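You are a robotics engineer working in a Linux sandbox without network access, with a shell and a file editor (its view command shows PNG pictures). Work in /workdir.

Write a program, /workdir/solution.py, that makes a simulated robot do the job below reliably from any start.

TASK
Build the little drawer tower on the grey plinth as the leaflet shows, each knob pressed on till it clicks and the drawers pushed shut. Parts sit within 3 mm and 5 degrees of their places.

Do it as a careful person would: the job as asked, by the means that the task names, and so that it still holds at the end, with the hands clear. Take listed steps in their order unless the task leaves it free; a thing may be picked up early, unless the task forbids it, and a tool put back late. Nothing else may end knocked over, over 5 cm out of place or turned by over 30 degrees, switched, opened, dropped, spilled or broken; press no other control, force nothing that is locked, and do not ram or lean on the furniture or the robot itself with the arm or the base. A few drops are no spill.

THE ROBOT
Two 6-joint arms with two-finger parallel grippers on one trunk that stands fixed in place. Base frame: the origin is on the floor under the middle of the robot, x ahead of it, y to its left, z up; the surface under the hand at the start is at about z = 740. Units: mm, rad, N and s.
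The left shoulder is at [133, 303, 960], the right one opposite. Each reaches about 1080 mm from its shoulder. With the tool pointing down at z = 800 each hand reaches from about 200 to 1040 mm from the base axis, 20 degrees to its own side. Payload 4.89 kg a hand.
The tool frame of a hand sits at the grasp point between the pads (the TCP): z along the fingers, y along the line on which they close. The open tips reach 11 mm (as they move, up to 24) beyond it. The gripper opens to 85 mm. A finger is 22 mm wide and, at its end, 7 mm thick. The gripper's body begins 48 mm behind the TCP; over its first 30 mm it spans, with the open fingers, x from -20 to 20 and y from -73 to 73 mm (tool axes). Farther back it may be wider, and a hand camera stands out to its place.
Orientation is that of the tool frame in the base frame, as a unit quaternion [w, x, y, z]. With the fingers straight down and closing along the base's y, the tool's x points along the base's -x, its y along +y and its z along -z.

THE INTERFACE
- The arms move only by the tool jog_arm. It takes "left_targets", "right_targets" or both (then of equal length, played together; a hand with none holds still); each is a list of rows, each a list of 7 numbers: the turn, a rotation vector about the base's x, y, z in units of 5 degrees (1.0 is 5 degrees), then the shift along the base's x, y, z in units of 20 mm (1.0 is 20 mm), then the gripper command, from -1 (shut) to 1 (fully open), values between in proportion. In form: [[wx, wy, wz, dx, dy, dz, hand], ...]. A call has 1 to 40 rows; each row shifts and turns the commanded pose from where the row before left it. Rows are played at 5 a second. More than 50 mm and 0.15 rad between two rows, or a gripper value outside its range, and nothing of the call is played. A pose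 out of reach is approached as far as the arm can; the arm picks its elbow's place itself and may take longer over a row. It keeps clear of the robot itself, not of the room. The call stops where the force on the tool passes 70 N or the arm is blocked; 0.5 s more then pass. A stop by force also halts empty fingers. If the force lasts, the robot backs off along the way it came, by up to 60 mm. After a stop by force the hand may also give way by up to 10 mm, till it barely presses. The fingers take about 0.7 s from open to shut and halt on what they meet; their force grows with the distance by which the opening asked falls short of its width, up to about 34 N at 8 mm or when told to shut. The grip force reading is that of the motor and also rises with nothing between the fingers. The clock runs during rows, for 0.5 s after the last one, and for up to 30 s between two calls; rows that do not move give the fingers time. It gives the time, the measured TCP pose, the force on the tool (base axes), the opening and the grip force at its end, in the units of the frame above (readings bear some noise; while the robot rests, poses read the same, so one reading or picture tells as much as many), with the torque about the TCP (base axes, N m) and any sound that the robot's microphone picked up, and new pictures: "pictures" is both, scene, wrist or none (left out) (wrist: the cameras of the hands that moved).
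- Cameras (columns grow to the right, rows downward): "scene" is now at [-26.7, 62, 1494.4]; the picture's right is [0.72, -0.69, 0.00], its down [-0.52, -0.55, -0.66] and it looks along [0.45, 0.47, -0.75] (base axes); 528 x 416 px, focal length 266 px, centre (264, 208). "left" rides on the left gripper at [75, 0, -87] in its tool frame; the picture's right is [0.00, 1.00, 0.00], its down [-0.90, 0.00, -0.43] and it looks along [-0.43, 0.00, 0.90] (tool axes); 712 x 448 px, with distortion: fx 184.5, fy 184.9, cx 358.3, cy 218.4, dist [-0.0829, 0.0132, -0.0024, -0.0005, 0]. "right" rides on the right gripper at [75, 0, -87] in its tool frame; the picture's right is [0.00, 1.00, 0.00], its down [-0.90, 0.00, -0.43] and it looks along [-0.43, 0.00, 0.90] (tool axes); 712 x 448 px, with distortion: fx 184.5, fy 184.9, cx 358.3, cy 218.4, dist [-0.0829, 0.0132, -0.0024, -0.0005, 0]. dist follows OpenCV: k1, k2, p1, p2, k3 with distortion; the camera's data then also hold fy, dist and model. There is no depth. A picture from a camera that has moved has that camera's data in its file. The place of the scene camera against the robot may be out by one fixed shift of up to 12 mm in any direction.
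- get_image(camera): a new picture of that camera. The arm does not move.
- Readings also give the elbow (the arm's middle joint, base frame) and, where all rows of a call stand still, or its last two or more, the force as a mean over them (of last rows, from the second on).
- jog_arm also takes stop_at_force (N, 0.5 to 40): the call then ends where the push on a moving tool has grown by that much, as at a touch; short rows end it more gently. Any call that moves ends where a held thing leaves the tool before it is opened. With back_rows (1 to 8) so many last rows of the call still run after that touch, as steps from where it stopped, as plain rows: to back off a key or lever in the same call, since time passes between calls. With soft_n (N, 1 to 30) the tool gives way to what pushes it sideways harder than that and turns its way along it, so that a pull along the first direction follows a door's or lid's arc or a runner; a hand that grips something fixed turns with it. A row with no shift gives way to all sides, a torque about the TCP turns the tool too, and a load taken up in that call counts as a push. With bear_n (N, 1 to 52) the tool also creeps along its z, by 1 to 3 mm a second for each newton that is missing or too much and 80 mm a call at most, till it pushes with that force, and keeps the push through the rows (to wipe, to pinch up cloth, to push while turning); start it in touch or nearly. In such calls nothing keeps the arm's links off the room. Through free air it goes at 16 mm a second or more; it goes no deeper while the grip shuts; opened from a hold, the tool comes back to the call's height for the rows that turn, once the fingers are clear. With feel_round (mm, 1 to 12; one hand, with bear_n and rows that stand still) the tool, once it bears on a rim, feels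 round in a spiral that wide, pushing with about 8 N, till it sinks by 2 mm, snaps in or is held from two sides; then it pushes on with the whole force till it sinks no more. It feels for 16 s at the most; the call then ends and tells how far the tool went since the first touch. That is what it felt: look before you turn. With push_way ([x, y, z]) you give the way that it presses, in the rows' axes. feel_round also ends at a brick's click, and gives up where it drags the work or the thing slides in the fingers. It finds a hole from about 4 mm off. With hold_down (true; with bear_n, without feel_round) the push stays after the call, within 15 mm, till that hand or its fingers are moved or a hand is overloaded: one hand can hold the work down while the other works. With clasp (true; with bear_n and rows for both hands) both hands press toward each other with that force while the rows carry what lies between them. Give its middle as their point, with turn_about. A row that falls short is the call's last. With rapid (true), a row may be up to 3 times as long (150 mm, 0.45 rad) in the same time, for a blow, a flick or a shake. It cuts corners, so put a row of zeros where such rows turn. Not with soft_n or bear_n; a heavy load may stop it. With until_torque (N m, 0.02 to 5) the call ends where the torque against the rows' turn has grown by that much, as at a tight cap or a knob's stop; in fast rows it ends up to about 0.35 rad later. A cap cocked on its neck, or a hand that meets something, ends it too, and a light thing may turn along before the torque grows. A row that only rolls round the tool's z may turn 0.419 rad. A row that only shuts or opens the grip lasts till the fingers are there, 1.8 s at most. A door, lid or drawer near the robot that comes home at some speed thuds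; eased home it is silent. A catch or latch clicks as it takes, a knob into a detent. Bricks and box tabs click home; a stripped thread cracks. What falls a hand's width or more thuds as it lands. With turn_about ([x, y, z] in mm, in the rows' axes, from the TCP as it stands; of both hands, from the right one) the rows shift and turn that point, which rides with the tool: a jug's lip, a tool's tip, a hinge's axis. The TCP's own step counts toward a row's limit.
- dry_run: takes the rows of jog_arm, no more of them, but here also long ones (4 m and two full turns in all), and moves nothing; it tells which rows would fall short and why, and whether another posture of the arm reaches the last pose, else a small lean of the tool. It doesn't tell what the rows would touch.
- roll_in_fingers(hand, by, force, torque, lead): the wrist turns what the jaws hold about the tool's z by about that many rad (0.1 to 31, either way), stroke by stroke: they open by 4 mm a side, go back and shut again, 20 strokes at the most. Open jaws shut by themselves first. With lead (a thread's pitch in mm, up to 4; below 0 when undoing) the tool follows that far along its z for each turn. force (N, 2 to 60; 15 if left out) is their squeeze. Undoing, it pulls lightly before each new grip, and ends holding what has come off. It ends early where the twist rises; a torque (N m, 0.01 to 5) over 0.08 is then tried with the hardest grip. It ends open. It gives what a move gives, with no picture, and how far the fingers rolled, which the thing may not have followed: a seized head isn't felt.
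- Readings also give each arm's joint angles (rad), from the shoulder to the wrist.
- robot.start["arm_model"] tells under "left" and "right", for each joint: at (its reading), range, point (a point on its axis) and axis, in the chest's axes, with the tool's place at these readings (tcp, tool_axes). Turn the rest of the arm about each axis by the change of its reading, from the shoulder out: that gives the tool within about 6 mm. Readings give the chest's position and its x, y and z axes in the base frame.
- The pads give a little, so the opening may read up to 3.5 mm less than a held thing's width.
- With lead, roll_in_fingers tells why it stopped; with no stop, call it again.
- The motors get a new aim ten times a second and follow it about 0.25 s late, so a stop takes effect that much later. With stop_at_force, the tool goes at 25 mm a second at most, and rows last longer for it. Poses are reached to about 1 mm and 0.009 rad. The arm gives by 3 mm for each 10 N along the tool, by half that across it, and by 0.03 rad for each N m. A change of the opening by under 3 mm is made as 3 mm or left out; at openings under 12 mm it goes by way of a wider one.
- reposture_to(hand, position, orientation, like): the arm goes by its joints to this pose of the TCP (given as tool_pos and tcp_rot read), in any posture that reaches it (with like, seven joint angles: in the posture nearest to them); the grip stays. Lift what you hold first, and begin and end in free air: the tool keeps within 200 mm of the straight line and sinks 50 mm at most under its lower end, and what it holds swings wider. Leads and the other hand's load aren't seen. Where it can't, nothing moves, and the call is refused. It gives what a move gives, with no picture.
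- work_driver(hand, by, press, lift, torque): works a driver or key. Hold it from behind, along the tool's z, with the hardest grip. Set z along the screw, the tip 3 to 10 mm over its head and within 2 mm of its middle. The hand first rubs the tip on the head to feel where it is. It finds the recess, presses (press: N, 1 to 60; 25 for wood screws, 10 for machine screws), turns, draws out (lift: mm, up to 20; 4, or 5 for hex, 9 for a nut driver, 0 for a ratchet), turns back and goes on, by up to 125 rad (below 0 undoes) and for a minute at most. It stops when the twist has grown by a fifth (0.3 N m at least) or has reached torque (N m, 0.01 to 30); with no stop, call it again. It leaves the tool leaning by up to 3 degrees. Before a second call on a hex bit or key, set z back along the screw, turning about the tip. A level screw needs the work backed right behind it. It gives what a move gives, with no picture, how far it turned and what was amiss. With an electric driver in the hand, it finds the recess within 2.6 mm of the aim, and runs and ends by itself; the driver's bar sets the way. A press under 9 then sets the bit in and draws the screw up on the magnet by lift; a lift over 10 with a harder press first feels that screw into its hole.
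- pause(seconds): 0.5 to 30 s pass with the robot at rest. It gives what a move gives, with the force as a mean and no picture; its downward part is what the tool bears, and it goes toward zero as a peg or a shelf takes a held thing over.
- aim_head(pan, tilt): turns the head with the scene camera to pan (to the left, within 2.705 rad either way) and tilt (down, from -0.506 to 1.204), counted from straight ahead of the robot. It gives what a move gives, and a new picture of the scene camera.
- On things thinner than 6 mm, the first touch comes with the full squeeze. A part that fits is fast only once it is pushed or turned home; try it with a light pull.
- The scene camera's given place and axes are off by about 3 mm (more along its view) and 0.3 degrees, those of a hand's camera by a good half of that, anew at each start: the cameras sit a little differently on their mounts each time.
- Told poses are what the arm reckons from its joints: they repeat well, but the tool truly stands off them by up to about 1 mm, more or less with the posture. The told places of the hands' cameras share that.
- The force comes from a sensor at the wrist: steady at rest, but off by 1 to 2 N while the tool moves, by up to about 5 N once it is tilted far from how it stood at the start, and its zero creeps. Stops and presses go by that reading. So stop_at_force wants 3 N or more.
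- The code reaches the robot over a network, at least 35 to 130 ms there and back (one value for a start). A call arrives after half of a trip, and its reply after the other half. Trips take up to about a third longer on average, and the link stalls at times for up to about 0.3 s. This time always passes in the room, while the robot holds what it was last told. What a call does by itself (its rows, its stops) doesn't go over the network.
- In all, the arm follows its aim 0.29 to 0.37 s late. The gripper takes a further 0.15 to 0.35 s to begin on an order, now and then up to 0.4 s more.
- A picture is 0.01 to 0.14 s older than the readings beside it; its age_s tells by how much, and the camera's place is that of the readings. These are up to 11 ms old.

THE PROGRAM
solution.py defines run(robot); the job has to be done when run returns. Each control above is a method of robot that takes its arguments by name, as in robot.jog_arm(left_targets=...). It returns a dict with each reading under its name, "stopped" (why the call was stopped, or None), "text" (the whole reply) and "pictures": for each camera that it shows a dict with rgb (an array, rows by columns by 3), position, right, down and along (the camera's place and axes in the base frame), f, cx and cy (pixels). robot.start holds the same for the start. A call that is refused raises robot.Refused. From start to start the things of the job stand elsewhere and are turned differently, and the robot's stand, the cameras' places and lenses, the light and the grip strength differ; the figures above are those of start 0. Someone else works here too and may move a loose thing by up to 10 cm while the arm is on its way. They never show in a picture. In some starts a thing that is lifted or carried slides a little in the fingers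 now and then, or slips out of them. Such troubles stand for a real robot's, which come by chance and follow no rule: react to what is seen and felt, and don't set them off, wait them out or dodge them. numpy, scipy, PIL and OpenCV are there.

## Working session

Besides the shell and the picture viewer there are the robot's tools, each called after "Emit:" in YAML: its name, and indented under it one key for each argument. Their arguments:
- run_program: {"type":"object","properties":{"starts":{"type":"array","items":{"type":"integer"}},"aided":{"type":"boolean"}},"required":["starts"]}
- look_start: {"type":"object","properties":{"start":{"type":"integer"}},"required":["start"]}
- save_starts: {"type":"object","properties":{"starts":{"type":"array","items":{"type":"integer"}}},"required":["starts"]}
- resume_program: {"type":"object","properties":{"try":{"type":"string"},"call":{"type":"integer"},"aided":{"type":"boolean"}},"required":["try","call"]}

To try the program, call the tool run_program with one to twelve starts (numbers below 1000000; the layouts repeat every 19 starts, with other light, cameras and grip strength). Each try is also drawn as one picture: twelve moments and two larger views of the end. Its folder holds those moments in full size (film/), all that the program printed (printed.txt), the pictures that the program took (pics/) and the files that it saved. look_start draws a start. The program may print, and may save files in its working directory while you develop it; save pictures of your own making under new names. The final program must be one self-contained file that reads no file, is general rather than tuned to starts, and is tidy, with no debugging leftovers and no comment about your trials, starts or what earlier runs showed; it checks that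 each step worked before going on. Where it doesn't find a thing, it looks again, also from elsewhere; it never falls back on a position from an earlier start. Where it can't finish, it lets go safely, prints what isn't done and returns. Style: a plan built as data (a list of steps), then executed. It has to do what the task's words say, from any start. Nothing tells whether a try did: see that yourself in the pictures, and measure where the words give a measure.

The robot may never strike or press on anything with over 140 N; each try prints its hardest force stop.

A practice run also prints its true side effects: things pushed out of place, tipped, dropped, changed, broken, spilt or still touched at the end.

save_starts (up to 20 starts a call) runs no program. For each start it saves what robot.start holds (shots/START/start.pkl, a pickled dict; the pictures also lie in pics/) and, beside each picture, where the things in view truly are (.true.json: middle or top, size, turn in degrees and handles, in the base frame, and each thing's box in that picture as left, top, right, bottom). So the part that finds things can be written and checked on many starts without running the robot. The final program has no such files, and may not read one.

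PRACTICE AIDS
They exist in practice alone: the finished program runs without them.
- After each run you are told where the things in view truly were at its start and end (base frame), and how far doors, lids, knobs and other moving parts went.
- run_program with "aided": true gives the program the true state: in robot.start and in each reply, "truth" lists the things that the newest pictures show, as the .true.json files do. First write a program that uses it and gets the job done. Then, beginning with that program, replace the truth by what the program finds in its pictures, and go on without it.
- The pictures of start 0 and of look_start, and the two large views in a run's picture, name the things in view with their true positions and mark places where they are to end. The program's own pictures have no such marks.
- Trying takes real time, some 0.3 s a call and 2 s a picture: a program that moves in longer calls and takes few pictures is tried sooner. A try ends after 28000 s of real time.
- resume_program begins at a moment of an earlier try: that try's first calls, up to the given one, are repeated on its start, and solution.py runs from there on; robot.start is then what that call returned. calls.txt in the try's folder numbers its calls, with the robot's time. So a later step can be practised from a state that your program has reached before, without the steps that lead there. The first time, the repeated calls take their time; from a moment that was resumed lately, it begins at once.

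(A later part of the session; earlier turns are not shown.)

```bash
cd /workdir && cat src/f_room.py src/h_arm.py
```

```text
# ---------------------------------------------------------------- room to move

LOWEST = np.array([-2.2, -0.55, 0.2, -1.05, 0.55, -3.0])          # joint angles that keep the arm off itself
HIGHEST = np.array([2.2, 1.5, 2.72, 4.6, 2.5, 3.0])
LEVERS = np.array([650.0, 650.0, 500.0, 300.0, 270.0, 130.0])     # about how far a joint moves the hand for each rad
TUCKED = np.array([-0.25, 1.8, 1.55, 1.57])                       # the middle joints of an arm that is drawn in
LINKS = [(0, 1, 62, 3), (1, 2, 70, 2), (2, 3, 50, 7), (3, 4, 58, 3), (4, 5, 58, 3)]     # corners, radius, balls
AMPLE, SAFE = 40.0, 14.0                                          # room that counts as plenty; room kept on the way


def capsule(a, b, radius):
    length = np.linalg.norm(b - a)
    return Solid(aim(b - a + 1e-6, np.array([0.6, 0.5, 0.4]), (a + b) / 2), radius + length / 2 * Z, radius)


def arm_solids(side, q, opening):
    T, corners = posture(side, q)
    hand = [capsule(*carry(T, np.array(ends, float)), radius) for ends, radius in (
        ([(0, 0, -HAND), (0, 0, -100)], 45), ([(-40, 0, -100), (78, 0, -100)], 30), ([(0, -45, -65), (0, 45, -65)], 28),
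        *(([(0, s * (opening / 2 + 15), -35), (0, s * (opening / 2 + 4), 12)], 18) for s in (-1, 1)))]
    return hand + [capsule(corners[i], corners[j], radius + 10) for i, j, radius, _ in LINKS]


@functools.cache
def walls_of(shape):
    """The shape as plain solids."""
    if not shape.hollow:
        return shape.solids
    outer, inner = ([s.pose[:3, 3] - s.half, s.pose[:3, 3] + s.half] for s in (shape.solids[0], shape.hollow))
    walls = [block(*[(outer[end][k], inner[end][k]) if k == axis else (outer[0][k], outer[1][k]) for k in range(3)])
             for axis in range(3) for end in (0, 1) if abs(outer[end][axis] - inner[end][axis]) > 0.5]
    return walls + shape.solids[1:]


@functools.cache
def skin(shape):
    """Points all over the box around the shape, closer together on its edges than on its faces."""
    faces, edges = (grid(*(np.linspace(-1, 1, 2 + int(2 * h / step)) for h in shape.half)) for step in (25, 11))
    points = [faces[np.sum(np.abs(faces) == 1, 1) == 1], edges[np.sum(np.abs(edges) == 1, 1) > 1]]
    return shape.middle + shape.half * np.vstack(points)


class Obstacles:
    def __init__(self, solids):
        poses, half, self.rounding = (np.array(column, np.float32) for column in zip(*solids))
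        self.axes, self.centres = poses[:, :3, :3], poses[:, :3, 3]
        self.span = np.einsum('mij,mj->mi', np.abs(self.axes), half)
        self.core = np.maximum(half - self.rounding[:, None], 0)

    def gaps(self, points, radii=0.0):
        """The room between each ball and the nearest obstacle, at most AMPLE."""
        if points.size > 30000 and len(points) > 1:
            return np.concatenate([self.gaps(half, radii) for half in np.array_split(points, 2)])
        flat = points.reshape(-1, 3).astype(np.float32)
        radii = np.broadcast_to(np.float32(radii), points.shape[:-1]).ravel()
        i, j = np.nonzero(flat[:, 2, None] - radii[:, None] < self.centres[:, 2] + self.span[:, 2] + AMPLE)
        for k in range(3):
            near = np.abs(flat[i, k] - self.centres[j, k]) < self.span[j, k] + radii[i] + AMPLE
            i, j = i[near], j[near]
        beyond = np.abs(np.einsum('ni,nij->nj', flat[i] - self.centres[j], self.axes[j])) - self.core[j]
        distance = np.linalg.norm(np.maximum(beyond, 0), axis=1) + np.minimum(beyond.max(1), 0)
        gaps = np.full(len(flat), AMPLE, np.float32)
        np.minimum.at(gaps, i, distance - self.rounding[j] - radii[i])
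        return gaps.reshape(points.shape[:-1])


def ease(side, q):
    """How far postures are from the joints' limits and from touching the arm itself, roughly in rad."""
    T, corners = posture(side, np.nan_to_num(q))
    hand = carry(T, np.array([(0, 0, 0), (0, 0, -100), LENS]))

    def distance(a, b):
        a, along = a[..., None, :], (b - a)[..., None, :]
        s = np.clip(np.sum((hand - a) * along, -1) / np.sum(along ** 2, -1), 0, 1)
        return np.linalg.norm(hand - a - s[..., None] * along, axis=-1)

    base = MOUNT * MIRROR[side]
    own = np.concatenate([distance(corners[..., 0, :], corners[..., 1, :]) - (220, 160, 160),
                          distance(base - 250 * Z, base + 60 * Z) - (260, 200, 200),
                          distance(corners[..., 2, :], corners[..., 3, :]) - (150, 135, 120)], -1)
    limits = np.concatenate([q - LOWEST, HIGHEST - q, 3.3 - q[..., 1:2] - q[..., 2:3], own / 100], -1)
    return np.nan_to_num(limits.min(-1), nan=-1.0)


def room(side, q, opening, obstacles):
    """The room around each ball of the fingers, and around each of the rest of the hand and the arm."""
    T, corners = posture(side, q)
    fingers, rest = hand_balls(opening)
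    arm = [corners[..., i, :] * (1 - s) + corners[..., j, :] * s
           for i, j, _, count in LINKS for s in np.arange(1, count + 1) / count]
    points = np.concatenate([carry(T, fingers[:, :3]), carry(T, rest[:, :3]), np.stack(arm, -2)], -2)
    radii = np.concatenate([fingers[:, 3], rest[:, 3] + 1, [r + 10 for *_, r, count in LINKS for _ in range(count)]])
    gaps = obstacles.gaps(points, radii)
    return gaps[..., :len(fingers)], gaps[..., len(fingers):]


def strain(side, paths, opening, obstacles):
    """A cost for each short path of tool poses: low with room and easy joints, infinite where it cannot be gone."""
    q = joints_for(side, paths)
    slack = ease(side, q).min(-1)
    good = (slack > 0) & (np.abs(np.diff(q, axis=-2)).max((-1, -2), initial=0) < 1.2)
    cost = np.full(good.shape, np.inf)
    if good.any():
        fingers, rest = (gaps.min(1) for gaps in room(side, q[good], opening, obstacles))
        tight = 0.5 * np.sum(np.exp(-np.abs(rest) / 7) - math.exp(-AMPLE / 7), 1) + 2 * np.exp(-fingers.min(1) / 3)
        cost[good] = np.where((fingers.min(1) > -1) & (rest.min(1) > 0), tight + 2 * np.exp(-slack[good] / 0.1), np.inf)
    return cost


def route(side, start, end, opening, obstacles, load=None):
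    """Postures to pass between two postures, or None. load: points of what the hand holds, in the tool's axes."""
    def gaps(q):
        held = [] if load is None else [obstacles.gaps(carry(posture(side, q)[0], load))]
        return np.hstack([*room(side, q, opening, obstacles), *held])

    def length(a, b):
        return np.linalg.norm((a - b) * LEVERS, axis=-1)

    ends = np.array([start, end])
    given, slack = gaps(ends), min(ease(side, ends).min(), 0.02) - 0.02
    given = (np.minimum(given, given.min(1, keepdims=True) + 16) + given.min(1, keepdims=True)) / 2

    def free(q):
        """Near its ends the way need not have more room than they give."""
        needed = np.minimum(np.min(given - 1.5 + 0.08 * length(q[:, None], ends)[..., None], 1), SAFE)
        return np.all(gaps(q) >= needed, 1) & (ease(side, q) >= slack)

    def passable(a, b):
        return free(np.linspace(a, b, 3 + int(length(a, b) / 22))).all()

    if passable(start, end):
        return [start, end]
    for count, spread in ((80, 60.0), (400, 160.0)):
        share = np.clip(CHANCE.uniform(-0.4, 1.4, (count, 1)), 0, 1)
        q = start + share * (end - start) + CHANCE.normal(size=(count, 6)) * spread * CHANCE.random((count, 1)) / LEVERS
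        q[::4, 1:5] += CHANCE.random((count // 4, 1)) * (TUCKED - q[::4, 1:5])
        q = joints_for(side, shift(CHANCE.uniform(0, 150 + spread, (count, 1)) * Z) @ posture(side, q)[0])
        q = q[np.isfinite(q).all(1)]
        nodes = np.vstack([ends, q[free(q)]])
        lengths, known = length(nodes[:, None], nodes) + 80, set()
        for _ in range(count * 3):
            before = dijkstra(lengths, indices=1, return_predecessors=True)[1]
            path = [0]
            while path[-1] not in (1, -9999):
                path.append(before[path[-1]])
            if path[-1] != 1:
                break
            for i, j in set(zip(path, path[1:])) - known:
                if not passable(nodes[i], nodes[j]):
                    lengths[i, j] = lengths[j, i] = np.inf
                    break
                known.add((i, j))
            else:
                return list(nodes[path])
    return None


# ---------------------------------------------------------------- moving an arm

SLIDES = [(0.7, 0.2, 0.1, 3), (4, 5, 0.1, 4), (2, 3, 5, 6), (9, 14, 0.1, 6)]     # mm, swing and sag in degrees, rounds


class Setback(Exception):
    """Something did not go as it should."""


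class Arm:
    """One arm with its gripper and camera. `pose` is as measured; `target` is where the last row aimed."""

    def __init__(self, robot, side, world, doubts):
        self.robot, self.side, self.world = robot, side, world
        self.doubts = doubts                          # where it notes a part that slips out, or a touch by the hand
        self.part = self.grip = self.taken = None     # the part held; the tool's pose in its axes; the Way of taking it
        self.sure = True                              # whether that grip can be trusted
        self.clicked = False                          # whether a click was heard since this was last cleared
        self.note(robot.start)
        self.target, self.opening = self.pose, self.width
        self.picture = robot.start['pictures'][side]
        self.lens = inverse(self.pose) @ camera_pose(self.picture)
        view = self.view(self.pose)
        fingers = fit(view.pads, self.pose, [view], 2.5, 0.1, axes=self.pose[:3, :3])
        if fingers.support > 0.5:
            self.lens = inverse(fingers.pose) @ view.camera

    def note(self, reply):
        w, x, y, z = reply[f'{self.side}_tcp_rot']
        self.pose = pose(Rotation.from_quat([x, y, z, w]).as_matrix(), reply[f'{self.side}_tool_pos'])
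        self.width = reply[f'{self.side}_gripper_width']
        self.force = np.array(reply[f'{self.side}_contact_force'])
        self.clicked |= bool(re.search('^heard.*(snap|click)', reply.get('text', ''), re.MULTILINE))

    @property
    def joints(self):
        near = joints_for(self.side, shift(np.outer([0, -3, -10], unit(self.target[:3, 3]))) @ self.target)
        return near[np.isfinite(near).all(1).argmax()]

    @property
    def held(self):
        """The pose of the part in the hand."""
        return self.pose @ inverse(self.grip)

    def solids(self):
        solids = arm_solids(self.side, self.joints, self.width)
        return solids + (moved(walls_of(shape_of(self.part)), self.held) if self.part else [])

    def play(self, poses, **options):
        """Goes through the poses, one in each row. Returns whether the arm went all the way."""
        poses = np.concatenate([self.target[None], poses])
        turns, shifts = twist(poses[:-1], poses[1:])
        hand = np.full(len(turns), min(2 * self.opening / FULL_OPENING - 1, 1))
        rows = np.column_stack([np.degrees(turns) / 5, shifts / 20, hand])
        for some_rows in np.array_split(rows, math.ceil(len(rows) / 40)):
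            try:
                reply = self.robot.jog_arm(**{f'{self.side}_targets': some_rows.tolist()}, **options)
            except self.robot.Refused as refusal:
                self.target = self.pose
                raise Setback(f'a move was refused ({refusal})') from None
            self.note(reply)
            if reply['stopped']:
                break
        turn_off, shift_off = twist(poses[-1], self.pose)
        self.target = self.pose
        if not reply['stopped'] and np.linalg.norm(shift_off) < 1.5:      # half of a small miss is the joints' play
            self.target = pose(Rotation.from_rotvec(-turn_off / 2).as_matrix() @ self.pose[:3, :3],
                               self.pose[:3, 3] - shift_off / 2)
        if self.part and self.width < 0.4 * self.taken.grips.width:
            name, self.part = self.part, None
            self.doubts[name] = self.held
            raise Setback(f'the {name} slipped out of the fingers')
        return not reply['stopped']

    def rest(self, rows, **options):
        return self.play(np.array([self.target] * rows), **options)

    def shut_to(self, opening):
        self.opening = opening
        self.rest(5)

    def go(self, poses):
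        """Goes through the poses and makes sure that the hand has come to the last one, without touching anything."""
        way = np.concatenate([self.target[None], poses])
        went = self.play(poses)
        if not went or np.linalg.norm(self.force) > 10:
            self.doubts['hand'] = self.pose
            row = apart(way, self.pose)[0].argmin()
            earlier = np.flatnonzero(apart(way[:row], self.pose)[0] > 30) if row else []
            self.play(between(self.target, way[max(earlier, default=0)])[1:])
            raise Setback(f'the {self.side} hand was stopped on its way')
        if 2 < apart(self.pose, poses[-1])[0] < 25:
            self.play(between(self.target, poses[-1])[[-1, -1]])
        mm, degrees = apart(self.pose, poses[-1])
        if mm > 4 or degrees > 2:
            raise Setback(f'the {self.side} hand did not arrive')

    def straight(self, *goals, step=25.0):
        legs = [between(a, b, step, 5.0)[1:] for a, b in zip([self.target, *goals], goals)]
        self.go(np.concatenate([rows for leg in legs for rows in (leg, leg[-1:])]))

    def follow(self, postures):
        legs = []
        for a, b in zip(postures, postures[1:]):
            fine = posture(self.side, np.linspace(a, b, 41))[0]
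            mm, degrees = apart(fine[:-1], fine[1:])
            leg = posture(self.side, np.linspace(a, b, 2 + int(40 * max(mm.max() / 40, degrees.max() / 7.5))))[0]
            legs += [leg[1:], leg[-1:], leg[-1:]]
        self.go(np.concatenate(legs))

    def feel(self, goal, newtons, step=4.0):
        """Goes straight toward the goal until it is there or meets this much force. Returns the way left."""
        self.play(between(self.target, goal, step)[1:], stop_at_force=newtons)
        return apart(self.pose, goal)[0]

    def grasp(self, name, way, goal):
        """Shuts the fingers on a part, and opens them again unless both the width and a picture bear the grip out."""
        self.shut_to(0.0)
        off, width = inverse(goal) @ self.pose, way.grips.width
        log('   width', self.width, 'at', show(off))  #DBG
        if max(width - 4, width / 2) < self.width < width + 3:
            grip = way.grip @ shift(off[:3, 3] * (1, 0, 1)) @ turn(Y, math.degrees(twist(np.eye(4), off)[0][1]))
            self.part, self.taken, self.sure = name, way._replace(grip=grip), True
            self.look()
        if not (self.part and self.sure):
            self.part = None
            self.shut_to(way.grips.opening)

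    def release(self):
        """Opens the fingers and draws them back."""
        self.part = None
        self.shut_to(self.taken.grips.opening)
        self.straight(self.target @ BACK[0], step=15.0)

    def hold(self):
        """The present grip as the only choice for the planner."""
        return [(self.side, self.taken.grips._replace(poses=self.grip[None], costs=np.zeros(1)))]

    def view(self, tool):
        """The last picture with the geometry that it has when the tool is at this pose."""
        view = View(self.picture, tool, self.lens, self.width)
        view.load = [(shape_of(self.part), tool @ inverse(self.grip))] if self.part else []
        return view

    def look(self):
        self.picture = self.robot.get_image(camera=self.side)['pictures'][self.side]
        if self.part:
            self.gauge()
        return self.view(self.pose)

    def gauge(self):
        """Measures how the part lies in the fingers: much as it was taken, unless the picture shows that it slid."""
        shape, view = shape_of(self.part), View(self.picture, self.pose, self.lens, self.width)
        guess, pinch = self.pose @ inverse(self.taken.grip), self.pose[:3, 3] + 15 * self.pose[:3, 2]
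        axes = aim(self.pose[:3, 1], centre_of(shape, guess) - view.eye)[:3, :3]
        around = neighbours(shape, guess, self.world.things([self.part]))
        shows = 0.05 if shape is KNOB else 1.0        # the picture tells neither a knob's distance nor its lean
        best, *others = (fit(shape, guess, [view], (mm * shows, mm, 0.08), shows * np.array([sag, sag, swing]), around,
                             axes, rounds, pinch) for mm, swing, sag, rounds in SLIDES)
        for found in others:
            slide = np.abs(carry(found.pose, shape.corners) - carry(best.pose, shape.corners)).max()
            if found.support > best.support + (0.05 if slide > 2 else 0.12):
                log('   SLID', f'{best.support:.2f} {found.support:.2f}', show(inverse(self.pose) @ found.pose @ self.taken.grip))  #DBG
                best, self.taken = found, self.taken._replace(grip=inverse(found.pose) @ self.pose)
        log('   in hand', self.part, f'{best.support:.2f}', [round(float(f.support), 2) for f in others], round(best.seen), 'off', show(self.taken.grip @ inverse(self.pose) @ best.pose), 'w', self.width)  #DBG
        self.grip, self.sure = inverse(best.pose) @ self.pose, self.sure and best.support > 0.4
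```

```bash
cd /workdir && cat src/g_plan.py
```

```text
# ---------------------------------------------------------------- grips and strokes

Grips = namedtuple('Grips', 'poses costs opening width')       # tool poses in a part's axes
Way = namedtuple('Way', 'cost side grips grip origin goal')    # with the part's pose as it is taken and as it is left
Step = namedtuple('Step', 'action part level needs')           # needs: the part that must be in the tower before

SIDES, OTHER = ('left', 'right'), {'left': 'right', 'right': 'left'}
BACK, LIFT = shift([-70 * Z, -35 * Z, 0 * Z]), shift(70 * Z)
PAD, PINCH, STRADDLE = 11.0, 24.0, 36.0               # half a finger's width; openings around a wall and a knob
SHUT, PROUD = -55.7, 54.0                             # y of a shut drawer's front; how far it stands out when let go
TILTS = (0, 15, -15, 30, -30, 40, -40, 50, -50, 58, -58)


def clear_grips(shape, poses, costs, opening, width):
    balls = np.vstack(hand_balls(opening))
    gaps = Obstacles(walls_of(shape)).gaps(carry(np.array(poses)[:, None] @ BACK, balls[:, :3]), balls[:, 3])
    clear = gaps.min((1, 2)) > -0.5
    return Grips(np.array(poses)[clear], np.array(costs)[clear], opening, width)


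def reaching(rim, down, along, tilt, flip, depth, width=0.0):
    """The tool with its fingertips this deep beyond a point on a rim, tilted along the rim."""
    cos, sin, _ = heading(tilt)
    return aim(along * sin + down * cos, flip * along, rim + (depth - PAD * abs(sin)) * down) @ shift(-fingertip(width) * Z)


def rim_grips(shape, offsets, depths, tilts=TILTS, walls=slice(4)):
    """Pinches on the walls of an open box. One that is both shallow and tilted lets the box sag."""
    poses, costs = [], []
    for wall in (w for w in walls_of(shape)[walls] if w.half[2] > 2):
        along = Y if wall.half[0] < 2 else X
        for offset, depth, tilt, flip in itertools.product(offsets, depths, tilts, (-1, 1)):
            poses.append(reaching(wall.pose[:3, 3] + offset * along + wall.half[2] * Z, -Z, along, tilt, flip, depth))
            costs.append(0.3 * (tilt / 45) ** 2 * (24 / depths[0]) ** 3 + 0.3 * (offset / 35) ** 2 + 1 - depth / depths[0])
    return clear_grips(shape, poses, costs, PINCH, 2 * walls_of(shape)[0].half[0])


def corner_grips():
    """Grips across a drawer's height at its front corners."""
    choices = list(itertools.product((-39, 39), TILTS[:7], (-1, 1)))
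    poses = [reaching(np.array([x, 0, DRAWER_HEIGHT / 2]), Y, X, tilt, flip, 24, DRAWER_HEIGHT) for x, tilt, flip in choices]
    return clear_grips(DRAWER, poses, [0.4 * (tilt / 45) ** 2 for _, tilt, _ in choices], 58.0, DRAWER_HEIGHT)


def pointings(choices, opening, width):
    """The tool at an angle to the z axis, the foremost corner of its fingertips at a place: (angle, place, cost)."""
    poses, costs = [], []
    for (angle, place, cost), flip in itertools.product(choices, (1, -1)):
        T = turn(Y, -angle) @ aim(-Z, flip * X)
        poses.append(shift(place - carry(T, np.array([[-flip * PAD * (angle > 0), 0, fingertip(width)]]))[0]) @ T)
        costs.append(cost + 1.0 * (flip < 0 < width))
    return Grips(np.array(poses), np.array(costs), opening, width)


def placed(grips, frames):
    """The same grips in each of the frames."""
    poses = (frames[:, None] @ grips.poses).reshape(-1, 4, 4)
    return grips._replace(poses=poses, costs=np.tile(grips.costs, len(frames)))


GRIPS = {                                             # those with which a part can be built in
    FRAME: rim_grips(FRAME, (0, -25, 25), (24,)),
    TOP: rim_grips(TOP, (0, -30, 30), (11.5,)),
    DRAWER: rim_grips(DRAWER, (-18,), (25, 18), (30, 38, 45), slice(2)),
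    KNOB: pointings([(45, (0, 0, 2.5), 0), (30, (-2.7, 0, 2.5), 0.3), (60, (2.7, 0, 2.5), 0.3), (60, (-2, 0, 2.5), 1)],
                    STRADDLE, 21.0),
}
SPARE_GRIPS = {                                       # others, with which it can be moved or turned over
    DRAWER: [corner_grips(), rim_grips(DRAWER, (0, -20, 20), (24,)),
             placed(pointings([(45, (-1.5, 0, 1.2), 2)], PINCH, 5.6), aim(-Y, np.array([Z, -Z]), (0, 0, 20.4)))],
    KNOB: [placed(GRIPS[KNOB], shift([16.5 * Z]) @ turn(X, 180))],
}
PUSHES = pointings([(45, (0, 0, 0), 0), (30, (0, 0, 0), 0.1), (55, (0, 0, 0), 0.1)], STRADDLE, STRADDLE)
HOLDS = pointings([(angle, (-x, 0, 13), (angle / 55) ** 2 + x / 50) for angle in (0, 20, 40, 55) for x in (0, 20)], 0, 0)
STROKES = {                                           # a part's way to its seat, in the seat's axes
    FRAME: shift([30 * Z, 0 * Z]),
    TOP: shift([30 * Z, 0 * Z]),
    DRAWER: shift([(0, -distance, 1.8) for distance in (DRAWER_LENGTH + 18, 92, PROUD)]),
    KNOB: shift([30 * Z, 15 * Z, 0 * Z]),
}
PLAY = {                                              # mm and degrees: how far from its place a part is sought, and may be
    FRAME: (((1, 1, 2.5), (2, 2, 1)), (3, 2.5)),
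    TOP: (((1, 1, 2.5), (2, 2, 1)), (3, 2.5)),
    DRAWER: (((1, 5, 2), (3, 1, 1)), (15, 8)),
    KNOB: ((1.5, 1), (4, 5)),
}


def seat(shape, level):
    """Where a part belongs, in the tower's axes."""
    floor = PLINTH_HEIGHT + STOREY * level
    if shape is KNOB:
        return aim(-Y, -Z, (0, SHUT, floor + FLOOR + DRAWER_HEIGHT / 2))
    return shift((0, SHUT, floor + FLOOR) if shape is DRAWER else (0, 0, floor))


def alike(name, T):
    """All the poses that are the same as T for this thing."""
    return T @ turn(Z, np.arange(0, 360, kind_of(name).period or 22.5))


def fitting(side, frames, stroke, grips, obstacles, after=np.eye(4)):
    """The cost of each grip in each of the frames, along the stroke and back out."""
    tools = frames[:, None, None] @ stroke @ grips.poses[:, None]
    return strain(side, np.concatenate([after @ tools, tools[:, :, -1:] @ BACK[::-1]], 2), grips.opening, obstacles)


def some(grips, which):
    return grips._replace(poses=grips.poses[which], costs=grips.costs[which])


# ---------------------------------------------------------------- what is known of the desk

TRAYS = ['frame tray', 'drawer tray']


def on_desk(T):
    return aim(Z, T[:3, 0], (*T[:2, 3], DESK_HEIGHT))


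class World:
    """The poses of the loose things, and the tower with the parts that are built into it."""

    def __init__(self):
        self.forget()

    def forget(self):
        self.loose, self.built, self.tower, self.parked = {}, {}, np.eye(4), {}
        self.bounds = [block((-600, 2000), (-1500, 1800), (0, DESK_HEIGHT)), rod(-60, 0, (700, 1650), 130)]

    def copy(self):
        other = World()
        other.__dict__.update(self.__dict__, loose=dict(self.loose), built=dict(self.built))
        return other

    def things(self, without=()):
        poses = {**self.loose, **{name: self.tower @ T for name, T in self.built.items()}}
        return [(shape_of(name), T) for name, T in poses.items() if name not in without]

    def solids(self, without=()):
        solids = [s for shape, T in self.things(without) for s in moved(walls_of(shape), T)]
        if 'leaflet' in self.loose:
            board = LEAFLET.solids[0]
            solids += moved([board._replace(half=board.half + 6), block((-215, 215), (50, 105), (0, 265))],
                            self.loose['leaflet'])
        return solids + self.bounds

    def obstacles(self, side, without=(), other=None, more=()):
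        """What one arm must keep clear of; other: the other arm as solids, if it is not parked."""
        other = other or arm_solids(OTHER[side], self.parked[OTHER[side]], FULL_OPENING)
        return Obstacles([*self.solids(without), *other, *more])

    def middle(self, names):
        return np.mean([centre_of(shape_of(name), self.loose[name]) for name in names], 0)

    def footprint(self, names):
        return np.vstack([carry(self.loose[name], shape_of(name).corners) for name in names])

    def fence(self):
        """Bounds the room a little beyond the outermost things on the sides away from the robot; picks parking places."""
        trays, spread = self.footprint(TRAYS), self.footprint(TRAYS + ['leaflet'])
        for quarter in range(4):
            T = turn(Z, bearing(self.loose['frame tray'][:3, 0]) + 90 * quarter)
            edge, bases = (spread @ T[:3, 0]).max(), max(MOUNT * MIRROR[side] @ T[:3, 0] for side in SIDES)
            wall = max((trays @ T[:3, 0]).max() + 190, edge + 20, bases + 340)
            if edge > bases:
                self.bounds = self.bounds + moved([block((edge + 15, 3000), (-3000, 3000), (0, DESK_HEIGHT + 115)),
                                                   block((wall, 3000), (-3000, 3000), (0, 3000))], T)
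        for side in SIDES:
            out = heading(np.arange(70, -30, -10)) * MIRROR[side]
            T = aim(-Z + 0 * out, -out, MOUNT * MIRROR[side] + 400 * out + 180 * Z)
            costs = strain(side, T[:, None], FULL_OPENING, Obstacles(self.solids())) + 0.02 * np.arange(len(T))
            self.parked[side] = joints_for(side, T[costs.argmin()])

    def floor_under(self, points):
        """The height of the desk or tray under each point."""
        heights = np.full(points.shape[:-1], DESK_HEIGHT)
        for name in set(TRAYS) & set(self.loose):
            local = carry(inverse(self.loose[name]), points)
            heights[np.all(np.abs(local[..., :2]) < shape_of(name).half[:2], -1)] += TRAY_FLOOR
        return heights

    def settled(self, name, T):
        """The pose put level on the desk or a tray, if it is nearly so."""
        shape = shape_of(name)
        up = np.round(T[2, :3]) @ T[:3, :3].T
        level = pose(Rotation.from_rotvec(np.cross(up, Z)).as_matrix(), centre_of(shape, T))
        level = level @ shift(-centre_of(shape, T)) @ T
        corners = carry(level, shape.corners)
        floors = self.floor_under(corners)
        sink = floors[0] - corners[:, 2].min()
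        return shift(sink * Z) @ level if up[2] > 0.998 and np.ptp(floors) == 0 and abs(sink) < 3.5 else T

    def free_for(self, name, poses, gap):
        """At which of the poses a part stands on the desk between the known things, this far from them."""
        points = carry(poses, skin(shape_of(name)))
        within = Delaunay(self.footprint(TRAYS + ['leaflet'])[:, :2]).find_simplex(points[..., :2]) >= 0
        points[..., 2] = np.maximum(points[..., 2], points[..., 2].min(-1, keepdims=True) + gap + 1)
        return within.all(-1) & (Obstacles(self.solids([name])).gaps(points).min(-1) > gap)

    def free_lane(self, site):
        """Whether the plinth can be slid from where it is to the site, whichever way round."""
        return self.free_for('plinth', between(self.nearest_end(site), site, 20, 12)[1:], 2.0).all()

    def nearest_end(self, site):
        ends = alike('plinth', self.tower)
        return ends[apart(ends, site)[1].argmin()]

    def on_tower(self, name, T):
        """The pose lowered to the height of the tower's pegs."""
        summit = carry(self.tower, self.stack().corners)[:, 2].max() - PEG / 2
        return shift((summit - carry(T, shape_of(name).corners)[:, 2].min()) * Z) @ T

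    def build(self, name, level):
        self.loose.pop(name, None)
        self.built[name] = seat(shape_of(name), level)

    def adopt(self, step):
        """Counts a loose part as built in if it is found in its place, a drawer if it lies well inside its bay."""
        name, shape = step.part, shape_of(step.part)
        goals, now = alike(name, seat(shape, step.level)), inverse(self.tower) @ self.loose[name]
        mm, degrees = apart(goals, now)
        if shape is DRAWER:
            mm = np.linalg.norm(carry(inverse(goals) @ now, DRAWER_LENGTH * Y[None])[:, 0] * (1, 0.06, 1), axis=1)
        near = {FRAME: (2.5 * (step.level > 0), 2.5), TOP: (2.5, 2.5), DRAWER: (5.5, 12), KNOB: (5, 25)}[shape]
        if np.any((mm < near[0]) & (degrees < near[1])):
            self.build(name, step.level)
            self.built[name][1, 3] = now[1, 3] if shape is DRAWER else self.built[name][1, 3]
        return name in self.built

    def stack(self, without=()):
        return Stack([(shape_of(name), T) for name, T in self.built.items() if name not in without])

    def picks(self, name, side, grips):
        """For each grip, the cost of taking up a loose part with it, and the pose of the part to go by."""
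        origins = alike(name, self.loose[name])
        costs = fitting(side, origins, np.eye(4)[None], grips, self.obstacles(side, [name]), LIFT)
        return costs.min(0) + grips.costs, origins[costs.argmin(0)]

    def placings(self, name, side, grips, goals, stroke):
        """The grips with which a part can go along the stroke to one of the goals, with their costs and goals."""
        points = carry(goals[:, None] @ stroke, skin(shape_of(name)))
        loose = [s for shape, T in self.things([name, *self.built, *TRAYS]) for s in moved(walls_of(shape), T)]
        gaps = Obstacles(loose).gaps(points).min((1, 2))
        clear = (gaps > 3) & (Obstacles(self.solids([name, *self.built])).gaps(points).min((1, 2)) > -2)
        costs = np.full((len(goals), len(grips.poses)), np.inf)
        if clear.any() and costs.size:
            costs[clear] = fitting(side, goals[clear], stroke, grips, self.obstacles(side, [name]))
            costs[clear] += 6 * np.exp(-gaps[clear, None] / 6)
        good = np.isfinite(costs.min(0))
        return some(grips._replace(costs=grips.costs + costs.min(0)), good), goals[costs.argmin(0)[good]]

    def ways(self, name, goals, stroke, choice=None):
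        """Ways to bring a part along the stroke to one of the goals, best first; choice: (side, grips) pairs."""
        ways = []
        for side, grips in choice or [(side, GRIPS[shape_of(name)]) for side in SIDES]:
            grips, ends = self.placings(name, side, grips, goals, stroke)
            if len(ends):
                costs, origins = self.picks(name, side, grips) if name in self.loose else (grips.costs, ends)
                ways += [Way(cost, side, grips, *rest) for cost, *rest in zip(costs, grips.poses, origins, ends)]
        return sorted((way for way in ways if way.cost < np.inf), key=first)

    def homing(self, step, site):
        """The goals and the stroke of a step. The first frame, once seated, slides the plinth to the site."""
        shape = shape_of(step.part)
        if shape is FRAME and step.level == 0:
            slide = between(self.nearest_end(site), site, 20, 12) @ seat(FRAME, 0)
            return slide[:1], np.vstack([STROKES[FRAME], inverse(slide[0]) @ slide[:len(slide) * self.free_lane(site)]])
        goals = alike(step.part, self.tower @ seat(shape, step.level))
        return goals[goals[:, 2, 0] < -0.3] if shape is KNOB else goals, STROKES[shape]

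    def nudge(self, side, frame, distance, grips, without=(), other=None):
        """The best way for an empty hand to come along the frame's z: its cost, and the tool's last pose in the frame."""
        rolls = turn(Z, np.arange(0, 360, 22.5))
        stroke = shift(np.linspace(distance * Z, 0, 2 + int(distance / 16)))
        costs = grips.costs + fitting(side, frame @ rolls, stroke, grips, self.obstacles(side, without, other))
        roll, grip = np.unravel_index(costs.argmin(), costs.shape)
        return costs[roll, grip], rolls[roll] @ grips.poses[grip]

    def standing_out(self, name):
        """How far from its bay a hand has to begin in order to push a drawer."""
        return max(SHUT - self.built[name][1, 3], PROUD) + 15

    def push(self, side, step):
        return self.nudge(side, self.tower @ seat(KNOB, step.level), self.standing_out(step.part), PUSHES,
                          [step.part, *(name for name in self.built if shape_of(name) is KNOB)])

    def hold(self, side, tool):
        """How the other hand best holds the tower down while this one presses a knob on, ending at this pose."""
        q = joints_for(side, shift(np.outer([0, -60], self.tower[:3, 1])) @ tool)
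        presser = [s for each in q if np.isfinite(each).all() for s in arm_solids(side, each, STRADDLE)]
        return self.nudge(OTHER[side], self.tower @ seat(TOP, 3), 30, HOLDS, other=presser)

    def with_hold(self, ways):
        """The best of the ways to press a knob on, counting the hold that goes with each."""
        best = [way for side in SIDES for way in [w for w in ways if w.side == side][:2]]
        best = [way._replace(cost=way.cost + self.hold(way.side, way.goal @ way.grip)[0]) for way in best]
        return sorted((way for way in best if way.cost < np.inf), key=first)

    def free_places(self, name, rest, near):
        """Poses around a place at which a part can rest, out of the lane in front of the tower."""
        spots = near * (1, 1, 0) + grid(range(-480, 481, 40), range(-480, 481, 40), [0])
        spots[:, 2] = self.floor_under(spots)
        spots = spots[Obstacles(self.solids([name])).gaps(spots + 25 * Z) > 15]
        poses = (shift(spots)[:, None] @ turn(Z, np.arange(0, 360, 20.0)) @ rest).reshape(-1, 4, 4)
        crowded = self.copy()
        crowded.bounds = self.bounds + moved([block((-110, 110), (-330, 0), (0, 200))], self.tower)
        return poses[crowded.free_for(name, poses, 25.0 if shape_of(name) is KNOB else 12.0)]

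    def stopover(self, name, near, onward=None, choice=None):
        """A way to set a part down in a free place, from where one of the onward (side, grips) can take it; or None."""
        sort = kind_of(name)
        if not choice:
            kinds = [GRIPS[sort.shape], *SPARE_GRIPS.get(sort.shape, [])]
            choice = [(side, some(grips, np.isfinite(self.picks(name, side, grips)[0])))
                      for grips in kinds for side in SIDES]
        for rest in sort.rests:
            usable = [(side, some(grips, (rest @ grips.poses)[:, 2, 2] < -0.2)) for side, grips in choice]
            if not any(len(grips.poses) for _, grips in usable):
                continue
            poses = self.free_places(name, rest, near)
            costs = np.full(len(poses), np.inf if onward else 0.0)
            for side, grips in onward or ():
                grips = some(grips, (rest @ grips.poses)[:, 2, 2] < -0.2)
                grips = some(grips, np.argsort(grips.costs)[:6])
                if len(grips.poses) and len(poses):
                    picks = fitting(side, poses, np.eye(4)[None], grips, self.obstacles(side, [name]), LIFT)
                    costs = np.minimum(costs, (picks + grips.costs).min(1))
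            costs += np.linalg.norm(poses[:, :3, 3] - near, axis=1) / 400
            ways = []
            for k in np.argsort(costs)[:min(np.isfinite(costs).sum(), 300)]:
                stroke = inverse(poses[k]) @ shift([40 * Z, 0 * Z]) @ poses[k]
                found = self.ways(name, alike(name, poses[k]), stroke, usable)
                ways += [way._replace(cost=way.cost + costs[k]) for way in found[:1]]
                if len(ways) == 10:
                    break
            if ways:
                return min(ways, key=first)
        return None


# ---------------------------------------------------------------- the plan

FRAMES, KNOBS = ([f'{name} {n}' for n in (1, 2, 3)] for name in ('frame', 'knob'))
DRAWERS = ['pink drawer', 'teal drawer', 'purple drawer']     # from the bottom up, as the leaflet shows them
PARTS = [*FRAMES, 'top', *DRAWERS, *KNOBS]
USUAL_COST = {'stack': 0.1, 'slide in': 0.6, 'push shut': 0.4, 'press on': 3.4}     # even with plenty of room


def make_plan(world):
    """The job as a list of steps in the leaflet's order. Of like parts, one that is in no other's way goes last."""
    def in_turn(names):
        def cost(order):
            rest, total = world.copy(), 0
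            for name in order:
                total += min(5, *(rest.picks(name, side, GRIPS[shape_of(name)])[0].min() for side in SIDES))
                del rest.loose[name]
            return total
        return min(itertools.permutations(names), key=cost)

    storeys, drawers = ['plinth', *in_turn(FRAMES), 'top'], [(name, DRAWERS.index(name)) for name in in_turn(DRAWERS)]
    plan = [Step('stack', name, level, storeys[level]) for level, name in enumerate(storeys[1:])]
    for name, level in drawers:
        plan += [Step('slide in', name, level, 'top'), Step('push shut', name, level, name)]
    plan += [Step('press on', name, level, DRAWERS[level]) for level, name in enumerate(KNOBS)]
    return plan + [Step('push shut', name, level, name) for name, level in drawers]


def choose_site(world, plan):
    """The pose for the tower at which all steps go best, as near as may be to where the plinth lies."""
    stages, stage = [], world.copy()
    for step in dict.fromkeys(plan):
        grips, choice, base = GRIPS[shape_of(step.part)], [], np.inf
        for side in SIDES if step.part in stage.loose else ():
            costs = stage.picks(step.part, side, grips)[0]
            choice.append((side, some(grips, np.argsort(costs)[:min(np.isfinite(costs).sum(), 24)])))
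            base = min(base, costs.min())
        stages.append((step, stage.copy(), choice, base))
        stage.build(step.part, step.level)

    def cost_of(site, step, stage, choice, base):
        stage, grips = stage.copy(), GRIPS[shape_of(step.part)]
        stage.tower = stage.tower if step is plan[0] else site
        if step.action == 'push shut':
            return min(stage.push(side, step)[0] for side in SIDES)
        goals, stroke = stage.homing(step, site)
        if step is plan[0] and len(stroke) == len(STROKES[FRAME]):
            return np.inf
        if base == np.inf:
            return min(stage.placings(step.part, side, grips, goals, stroke)[0].costs.min(initial=np.inf) for side in SIDES)
        ways = stage.ways(step.part, goals, stroke, choice)
        ways = stage.with_hold(ways) if step.action == 'press on' else ways
        return ways[0].cost - base if ways else np.inf

    offsets = np.array(list(itertools.product(*[np.arange(-240, 241, 40)] * 2, [0])))
    sites = (shift(offsets)[:, None] @ world.tower @ turn(Z, np.arange(0, 360, 12.0))).reshape(-1, 4, 4)
    mm, degrees = apart(sites, world.tower)
    degrees = np.minimum(degrees, 180 - degrees)
    moving = mm / 100 + degrees / 60 + 0.3 * (mm + degrees > 1) + 1.5 * ((mm > 45) | (degrees > 27))
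    free = world.free_for('plinth', sites, 5.0) | (moving < 0.01)
    best, least = world.tower, np.inf
    for site, total in sorted(zip(sites[free], moving[free]), key=lambda pair: pair[1]):
        costs = []
        for entry in stages:
            if total + sum(costs) >= least or sum(costs) == np.inf:
                stages.insert(0, stages.pop(int(np.argmax(costs or [0]))))
                break
            costs.append(max(cost_of(site, *entry) - USUAL_COST[entry[0].action], 0))
        if len(costs) == len(stages) and total + sum(costs) < least:
            best, least = site, total + sum(costs)
    DBG.update(sites=free.sum(), least=least, parts=[(e[0].part, round(float(cost_of(best, *e)), 1)) for e in stages])  #DBG
    return best
DBG = {}  #DBG
```

```bash
cd /workdir && sed -n 1,260p src/i_build.py
```

```text
# ---------------------------------------------------------------- getting about and looking

SURVEY = [('left', (450, 600), 10), ('left', (720, 330), 15), ('left', (620, 120), 15),
          ('right', (560, -250), 10), ('right', (680, 20), 15)]   # side, place of the hand, its tilt outward
OVERHEAD = 1100.0                                     # a height for the hand that is above all things
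AHEAD = np.array([720.0, 320.0, DESK_HEIGHT])         # the middle of what the arms can reach


class Scout:
    """Moves the arms clear of all things, and keeps the world up to date with what their cameras show."""

    def __init__(self, robot):
        self.doubts = {}                              # what has to be looked at again, with its last known pose
        self.world = World()
        self.arms = {side: Arm(robot, side, self.world, self.doubts) for side in SIDES}
        self.unseen = []                              # room that is not known to be free
        self.busy = SIDES[0]                          # the side whose arm worked last
        self.tries = 0                                # how often the present step has gone wrong

    def carrier(self):
        return next((arm for arm in self.arms.values() if arm.part), None)

    def obstacles(self, arm):
        return Obstacles(self.world.solids() + self.arms[OTHER[arm.side]].solids() + self.unseen)

    def travel(self, arm, goal, opening=None):
        load = carry(inverse(arm.grip), skin(shape_of(arm.part))) if arm.part else None
        if opening is not None and opening < arm.opening - 1:
            arm.shut_to(opening)
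        end = joints_for(arm.side, goal)
        widest = max(arm.width, opening or 0)
        path = np.isfinite(end).all() and route(arm.side, arm.joints, end, widest, self.obstacles(arm), load)
        if not path:
            raise Setback(f'there is no free way for the {arm.side} hand')
        if opening is not None and opening > arm.opening + 1:
            arm.opening = opening
        arm.follow(path)

    def park(self, side):
        arm, goal = self.arms[side], posture(side, self.world.parked[side])[0]
        if apart(arm.target, goal)[0] > 5:
            self.travel(arm, goal)

    def use(self, side):
        self.park(OTHER[side])
        self.busy = side
        return self.arms[side]

    def whim(self, count):
        """Random costs that grow with the tries, so that what went wrong is not done in just the same way again."""
        return CHANCE.random(count) * min(self.tries, 4) / 4

    def glance(self, point, distance, earlier):
        """A picture of the point from above, from another place than the earlier ones."""
        tilts, azimuths, rolls = grid((0, 17, 34), range(0, 360, 45), range(0, 360, 45)).T
        rays = heading(azimuths) * heading(tilts)[:, 1:2] - Z * heading(tilts)[:, :1]
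        eyes = point - distance * rays
        tools = aim(rays, heading(rolls), eyes) @ turn(Y, 8) @ shift(-LENS)
        sameness = sum(3 * np.exp(-np.sum((eyes - view.eye) ** 2, 1) / (0.55 * distance) ** 2) for view in earlier)
        offers = []
        for arm in [self.carrier()] if self.carrier() else self.arms.values():
            side, obstacles = arm.side, self.world.obstacles(arm.side, more=self.unseen)
            costs = strain(side, tools[:, None], arm.width, obstacles) + sameness + tilts / 60 + self.whim(len(tools))
            costs += np.linalg.norm(np.nan_to_num(joints_for(side, tools) - arm.joints) * LEVERS, axis=1) / 900
            if arm.part:
                load = carry(tools @ inverse(arm.grip), skin(shape_of(arm.part)))
                costs[obstacles.gaps(load).min(1) < SAFE] = np.inf
            offers.append((costs.min(), arm, tools[costs.argmin()]))
        cost, arm, tool = min(offers, key=first)
        if cost == np.inf:
            return []
        self.travel(self.use(arm.side), tool)
        return [arm.look()]

    def find(self, names, views, centre, radius, distance, looks, hints=()):
        """Finds loose things around a centre, looking from other places while some are missing. Returns the views.

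        Things for which there are hints have gone astray, and may lie in any way.
        """
        world, near, middle = self.world, [], np.append(centre[:2], DESK_HEIGHT + 30)
        for attempt in range(4):
            for aside in heading(CHANCE.uniform(0, 360) + 120 * np.arange(3 if attempt else looks)):
                near += self.glance(middle + aside * radius * attempt / 4, distance, near)
            mess = min(1 + attempt, 2) if hints else attempt // 3
            found = recognise(names, views + near, centre, radius * (1 + attempt / 3), world.things(names), mess, hints,
                              0.025 * attempt)
            if len(found) == len(names):
                break
        world.loose.update(found)
        for name in found:
            self.doubts.pop(name, None)
        return views + near

    def survey(self):
        """Looks over the whole desk from high up, then closer at the parts."""
        world, views = self.world, []
        world.forget()
        self.unseen = [block((420, 2000), (-1500, 1800), (0, OVERHEAD - 70))]
        for arm in self.arms.values():
            arm.straight(shift((OVERHEAD - arm.target[2, 3]) * Z) @ arm.target)
            world.parked[arm.side] = joints_for(arm.side, aim(-Z, -X, (450, 480, OVERHEAD) * MIRROR[arm.side]))
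        for side, place, tilt in SURVEY:
            place = np.append(place + 40 * self.whim(2), OVERHEAD)
            self.travel(self.use(side), aim(-Z, MOUNT * MIRROR[side] - place, place) @ turn(Y, -tilt))
            views.append(self.arms[side].look())

        def seek(names, centre, *search):
            views[:] = self.find(names, views, centre, *search)
            missing = [name for name in names if name not in world.loose and name not in KNOBS]
            if missing:
                raise Setback('these were not found: ' + ', '.join(missing))

        seek(DRAWERS, AHEAD - 150 * Y, 480, 450, 0)
        seek(['drawer tray'], world.middle(DRAWERS), 160, 450, 0)
        seek(['frame tray'], AHEAD + 200 * Y, 480, 450, 0)
        seek(['plinth'], world.middle(TRAYS), 200, 450, 0)
        seek(['leaflet'], world.middle(['plinth']), 520, 450, 0)
        world.loose.update({name: on_desk(world.loose[name]) for name in TRAYS})
        world.fence()
        self.unseen = [block((230, 2000), (-1500, 1800), (0, DESK_HEIGHT + 135))]
        seek(DRAWERS + KNOBS, world.middle(['drawer tray']), 270, 290, 3)
        seek(['plinth'], world.middle(['plinth']), 60, 240, 1)
        seek(FRAMES + ['top'], world.middle(['frame tray']), 220, 270, 3)
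        self.unseen = []
        self.doubts.clear()
        self.doubts.update({name: world.loose['drawer tray'] for name in KNOBS if name not in world.loose})
        world.tower = on_desk(world.loose.pop('plinth'))
        world.built['plinth'] = np.eye(4)

    def look_over(self, place):
        """Sees what has moved around a place, and looks for the parts there that are astray."""
        world, doubts, views = self.world, self.doubts, []

        def near(T):
            return np.linalg.norm(T[:2, 3] - place[:2, 3]) < 220

        for _ in range(3):
            views += self.glance(np.append(place[:2, 3], DESK_HEIGHT + 30), 300, views)
        if not views:
            raise Setback('there is no place to look from')
        if near(world.tower):
            world.tower = on_desk(find_tower(world.stack(), world.tower, views, world.things([*world.built, *doubts])))
        for name in PARTS:
            if name in world.loose and name not in doubts and near(world.loose[name]):
                score, T = inspect(kind_of(name), world.loose[name], views, world.things([name, *doubts]))
                log('   still there?', name, round(score, 2), show(inverse(world.loose[name]) @ T))  #DBG
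                (world.loose if score > kind_of(name).doubtful else doubts)[name] = T
        for name in [name for name in doubts if name not in PARTS and near(doubts[name])]:
            del doubts[name]
        astray = [name for name in doubts if near(doubts[name])]
        if astray:
            hints = [(name, T) for name in astray for T in (doubts[name], world.on_tower(name, doubts[name]))]
            self.find(astray, views, place[:3, 3], 170 + 10 * self.tries, 300, 0, hints)
        for name in astray: log('  refound', name, *((show(world.loose[name]), true_error(name, world.loose[name])) if name not in doubts else ['NO']))  #DBG

    def sharpen(self, name, view):
        """Measures a loose part in a near view."""
        world, shape = self.world, shape_of(name)
        others = neighbours(shape, world.loose[name], world.things([name]))
        found = fit(shape, world.loose[name], [view], (3, 3, 1.5), (1.5, 1.5, 2.5), others)
        level = world.settled(name, found.pose)
        if level is not found.pose:
            found = fit(shape, level, [view], (1, 1, 0.4), (0.2, 0.2, 1), others)
        log('   sharpen', name, f'{found.support:.2f}', round(found.seen), 'change', show(inverse(world.loose[name]) @ found.pose), true_error(name, found.pose))  #DBG
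        if found.support < 0.47 - 0.02 * self.tries:
            raise Setback(f'the {name} is not where it was')
        world.loose[name] = found.pose

    def sight_tower(self, view, without=(), mm=2.5):
        """Fits the tower by all its parts but those named; further off only if it does not show where it was."""
        world, shape = self.world, self.world.stack(without)
        others = neighbours(shape, world.tower, world.things(set(world.built) - set(without)))
        found, wide = (fit(shape, on_desk(world.tower), [view], (off, off, 0.8), (0.15, 0.15, min(0.6 * off, 4)), others)
                       for off in (mm, 9))
        log('   tower', f'{found.support:.2f} {wide.support:.2f}', round(found.seen), 'change', show(inverse(world.tower) @ found.pose), show(inverse(world.tower) @ wide.pose) if wide.support > found.support + 0.04 else '', true_error('plinth', found.pose))  #DBG
        return wide if found.support < min(0.55, wide.support - 0.04 - 2 / (found.seen + 1)) else found

    def measure_tower(self, view, without=(), mm=2.5):
        found = self.sight_tower(view, without, mm)
        if found.support < 0.42 - 0.015 * self.tries or apart(found.pose, self.world.tower)[0] > 12:
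            self.doubts['tower'] = self.world.tower
            raise Setback('the tower is not where it was')
        self.world.tower = found.pose

    def measure_part(self, name, view, mm, degrees):
        """Measures a part of the tower. Returns the fit, with the pose in the tower's axes."""
        world = self.world
        found = fit(shape_of(name), world.tower @ world.built[name], [view], mm, degrees, world.things([name]),
                    world.tower[:3, :3])
        log('   check', name, f'{found.support:.2f}', round(found.seen), show(inverse(world.tower @ world.built[name]) @ found.pose), found.spread.round(2))  #DBG
        return found._replace(pose=inverse(world.tower) @ found.pose)

    def in_place(self, name, view):
        """Whether a view shows a part in the tower where it should be."""
        world, sort = self.world, kind_of(name)
        self.measure_tower(view, [name] * (len(world.built) > 2))
        sought, allowed = PLAY[sort.shape]
        found = self.measure_part(name, view, *sought)
        colour = coverage(sort.shape, world.tower @ found.pose, [view], sort.likeness, world.things([name]))
        log('   colour', round(colour, 2))  #DBG
        return (found.support * min(colour / 0.6, 1) > 0.4
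                and np.all(np.less(apart(found.pose, world.built[name]), allowed)))

    def vantage(self, arm, home, step):
        """A picture from that pose around the home pose from which the place of the step shows best."""
        world, obstacles = self.world, self.obstacles(arm)
        if step.action == 'stack':
            points = carry(world.tower @ seat(FRAME, step.level), grid((-56, -25, 25, 56), (-52, 0, 52), (4,)))
        else:
            points = carry(world.tower @ seat(DRAWER, step.level), grid((-52, -26, 0, 26, 52), (-5,), (-2, 20, 42)))
        choices = grid(range(-110, 111, 55), range(-110, 111, 55), (0, 45, 90), (0, 20, -20))
        offsets, yaws = choices[:, :3] @ world.tower[:3, :3].T, choices[:, 3]
        goals = shift(home[:3, 3] + offsets) @ turn(Z, yaws) @ pose(home[:3, :3])
        costs = strain(arm.side, goals[:, None], arm.width, obstacles) / 10 + self.whim(len(goals)) / 4
        costs += np.linalg.norm(offsets, axis=1) / 700 + np.abs(yaws) / 250
        if arm.part:
            costs[obstacles.gaps(carry(goals @ inverse(arm.grip), skin(shape_of(arm.part)))).min(1) < 10] = np.inf
        things = world.things()
        for k in np.flatnonzero(np.isfinite(costs)):
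            view = arm.view(goals[k])
            nearness = np.minimum(150 / np.linalg.norm(points - view.eye, axis=1), 1.1)
            costs[k] -= np.mean(view.in_sight(points, things) * nearness)
        if costs.min() == np.inf:
            raise Setback('there is no place to look from')
        log('   vantage', round(costs.min(), 2), choices[costs.argmin()], '#', call_no())  #DBG
        self.travel(arm, goals[costs.argmin()])
        return arm.look()


# ---------------------------------------------------------------- doing the job

TRIES = 14
NUDGES = 1.3 * np.array([(0, 0), (0, 1), (0, -1), (0, 0), (1, 0), (-1, 0), (0, 0), (0, 2), (0, -2)])    # aims, in turn


class Builder(Scout):
    """Carries the steps out."""

    def __init__(self, robot):
        super().__init__(robot)
        self.plan, self.site = [], None               # the steps; the pose that the tower is to have
        self.holder = None                            # the arm that holds the tower down
        self.misses = 0                               # how often the present part has failed to go in
        self.trouble = None                           # the last setback

    def persist(self, action, *arguments):
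        """Does something, and again after each setback. Returns whether it came to an end."""
        self.misses = 0
        for self.tries in range(TRIES):
            try:
                action(*arguments)
                return True
            except Setback as setback:
                log('SETBACK', call_no(), setback)  #DBG
                self.trouble = setback
        return False

    def carry_out(self, step):
```

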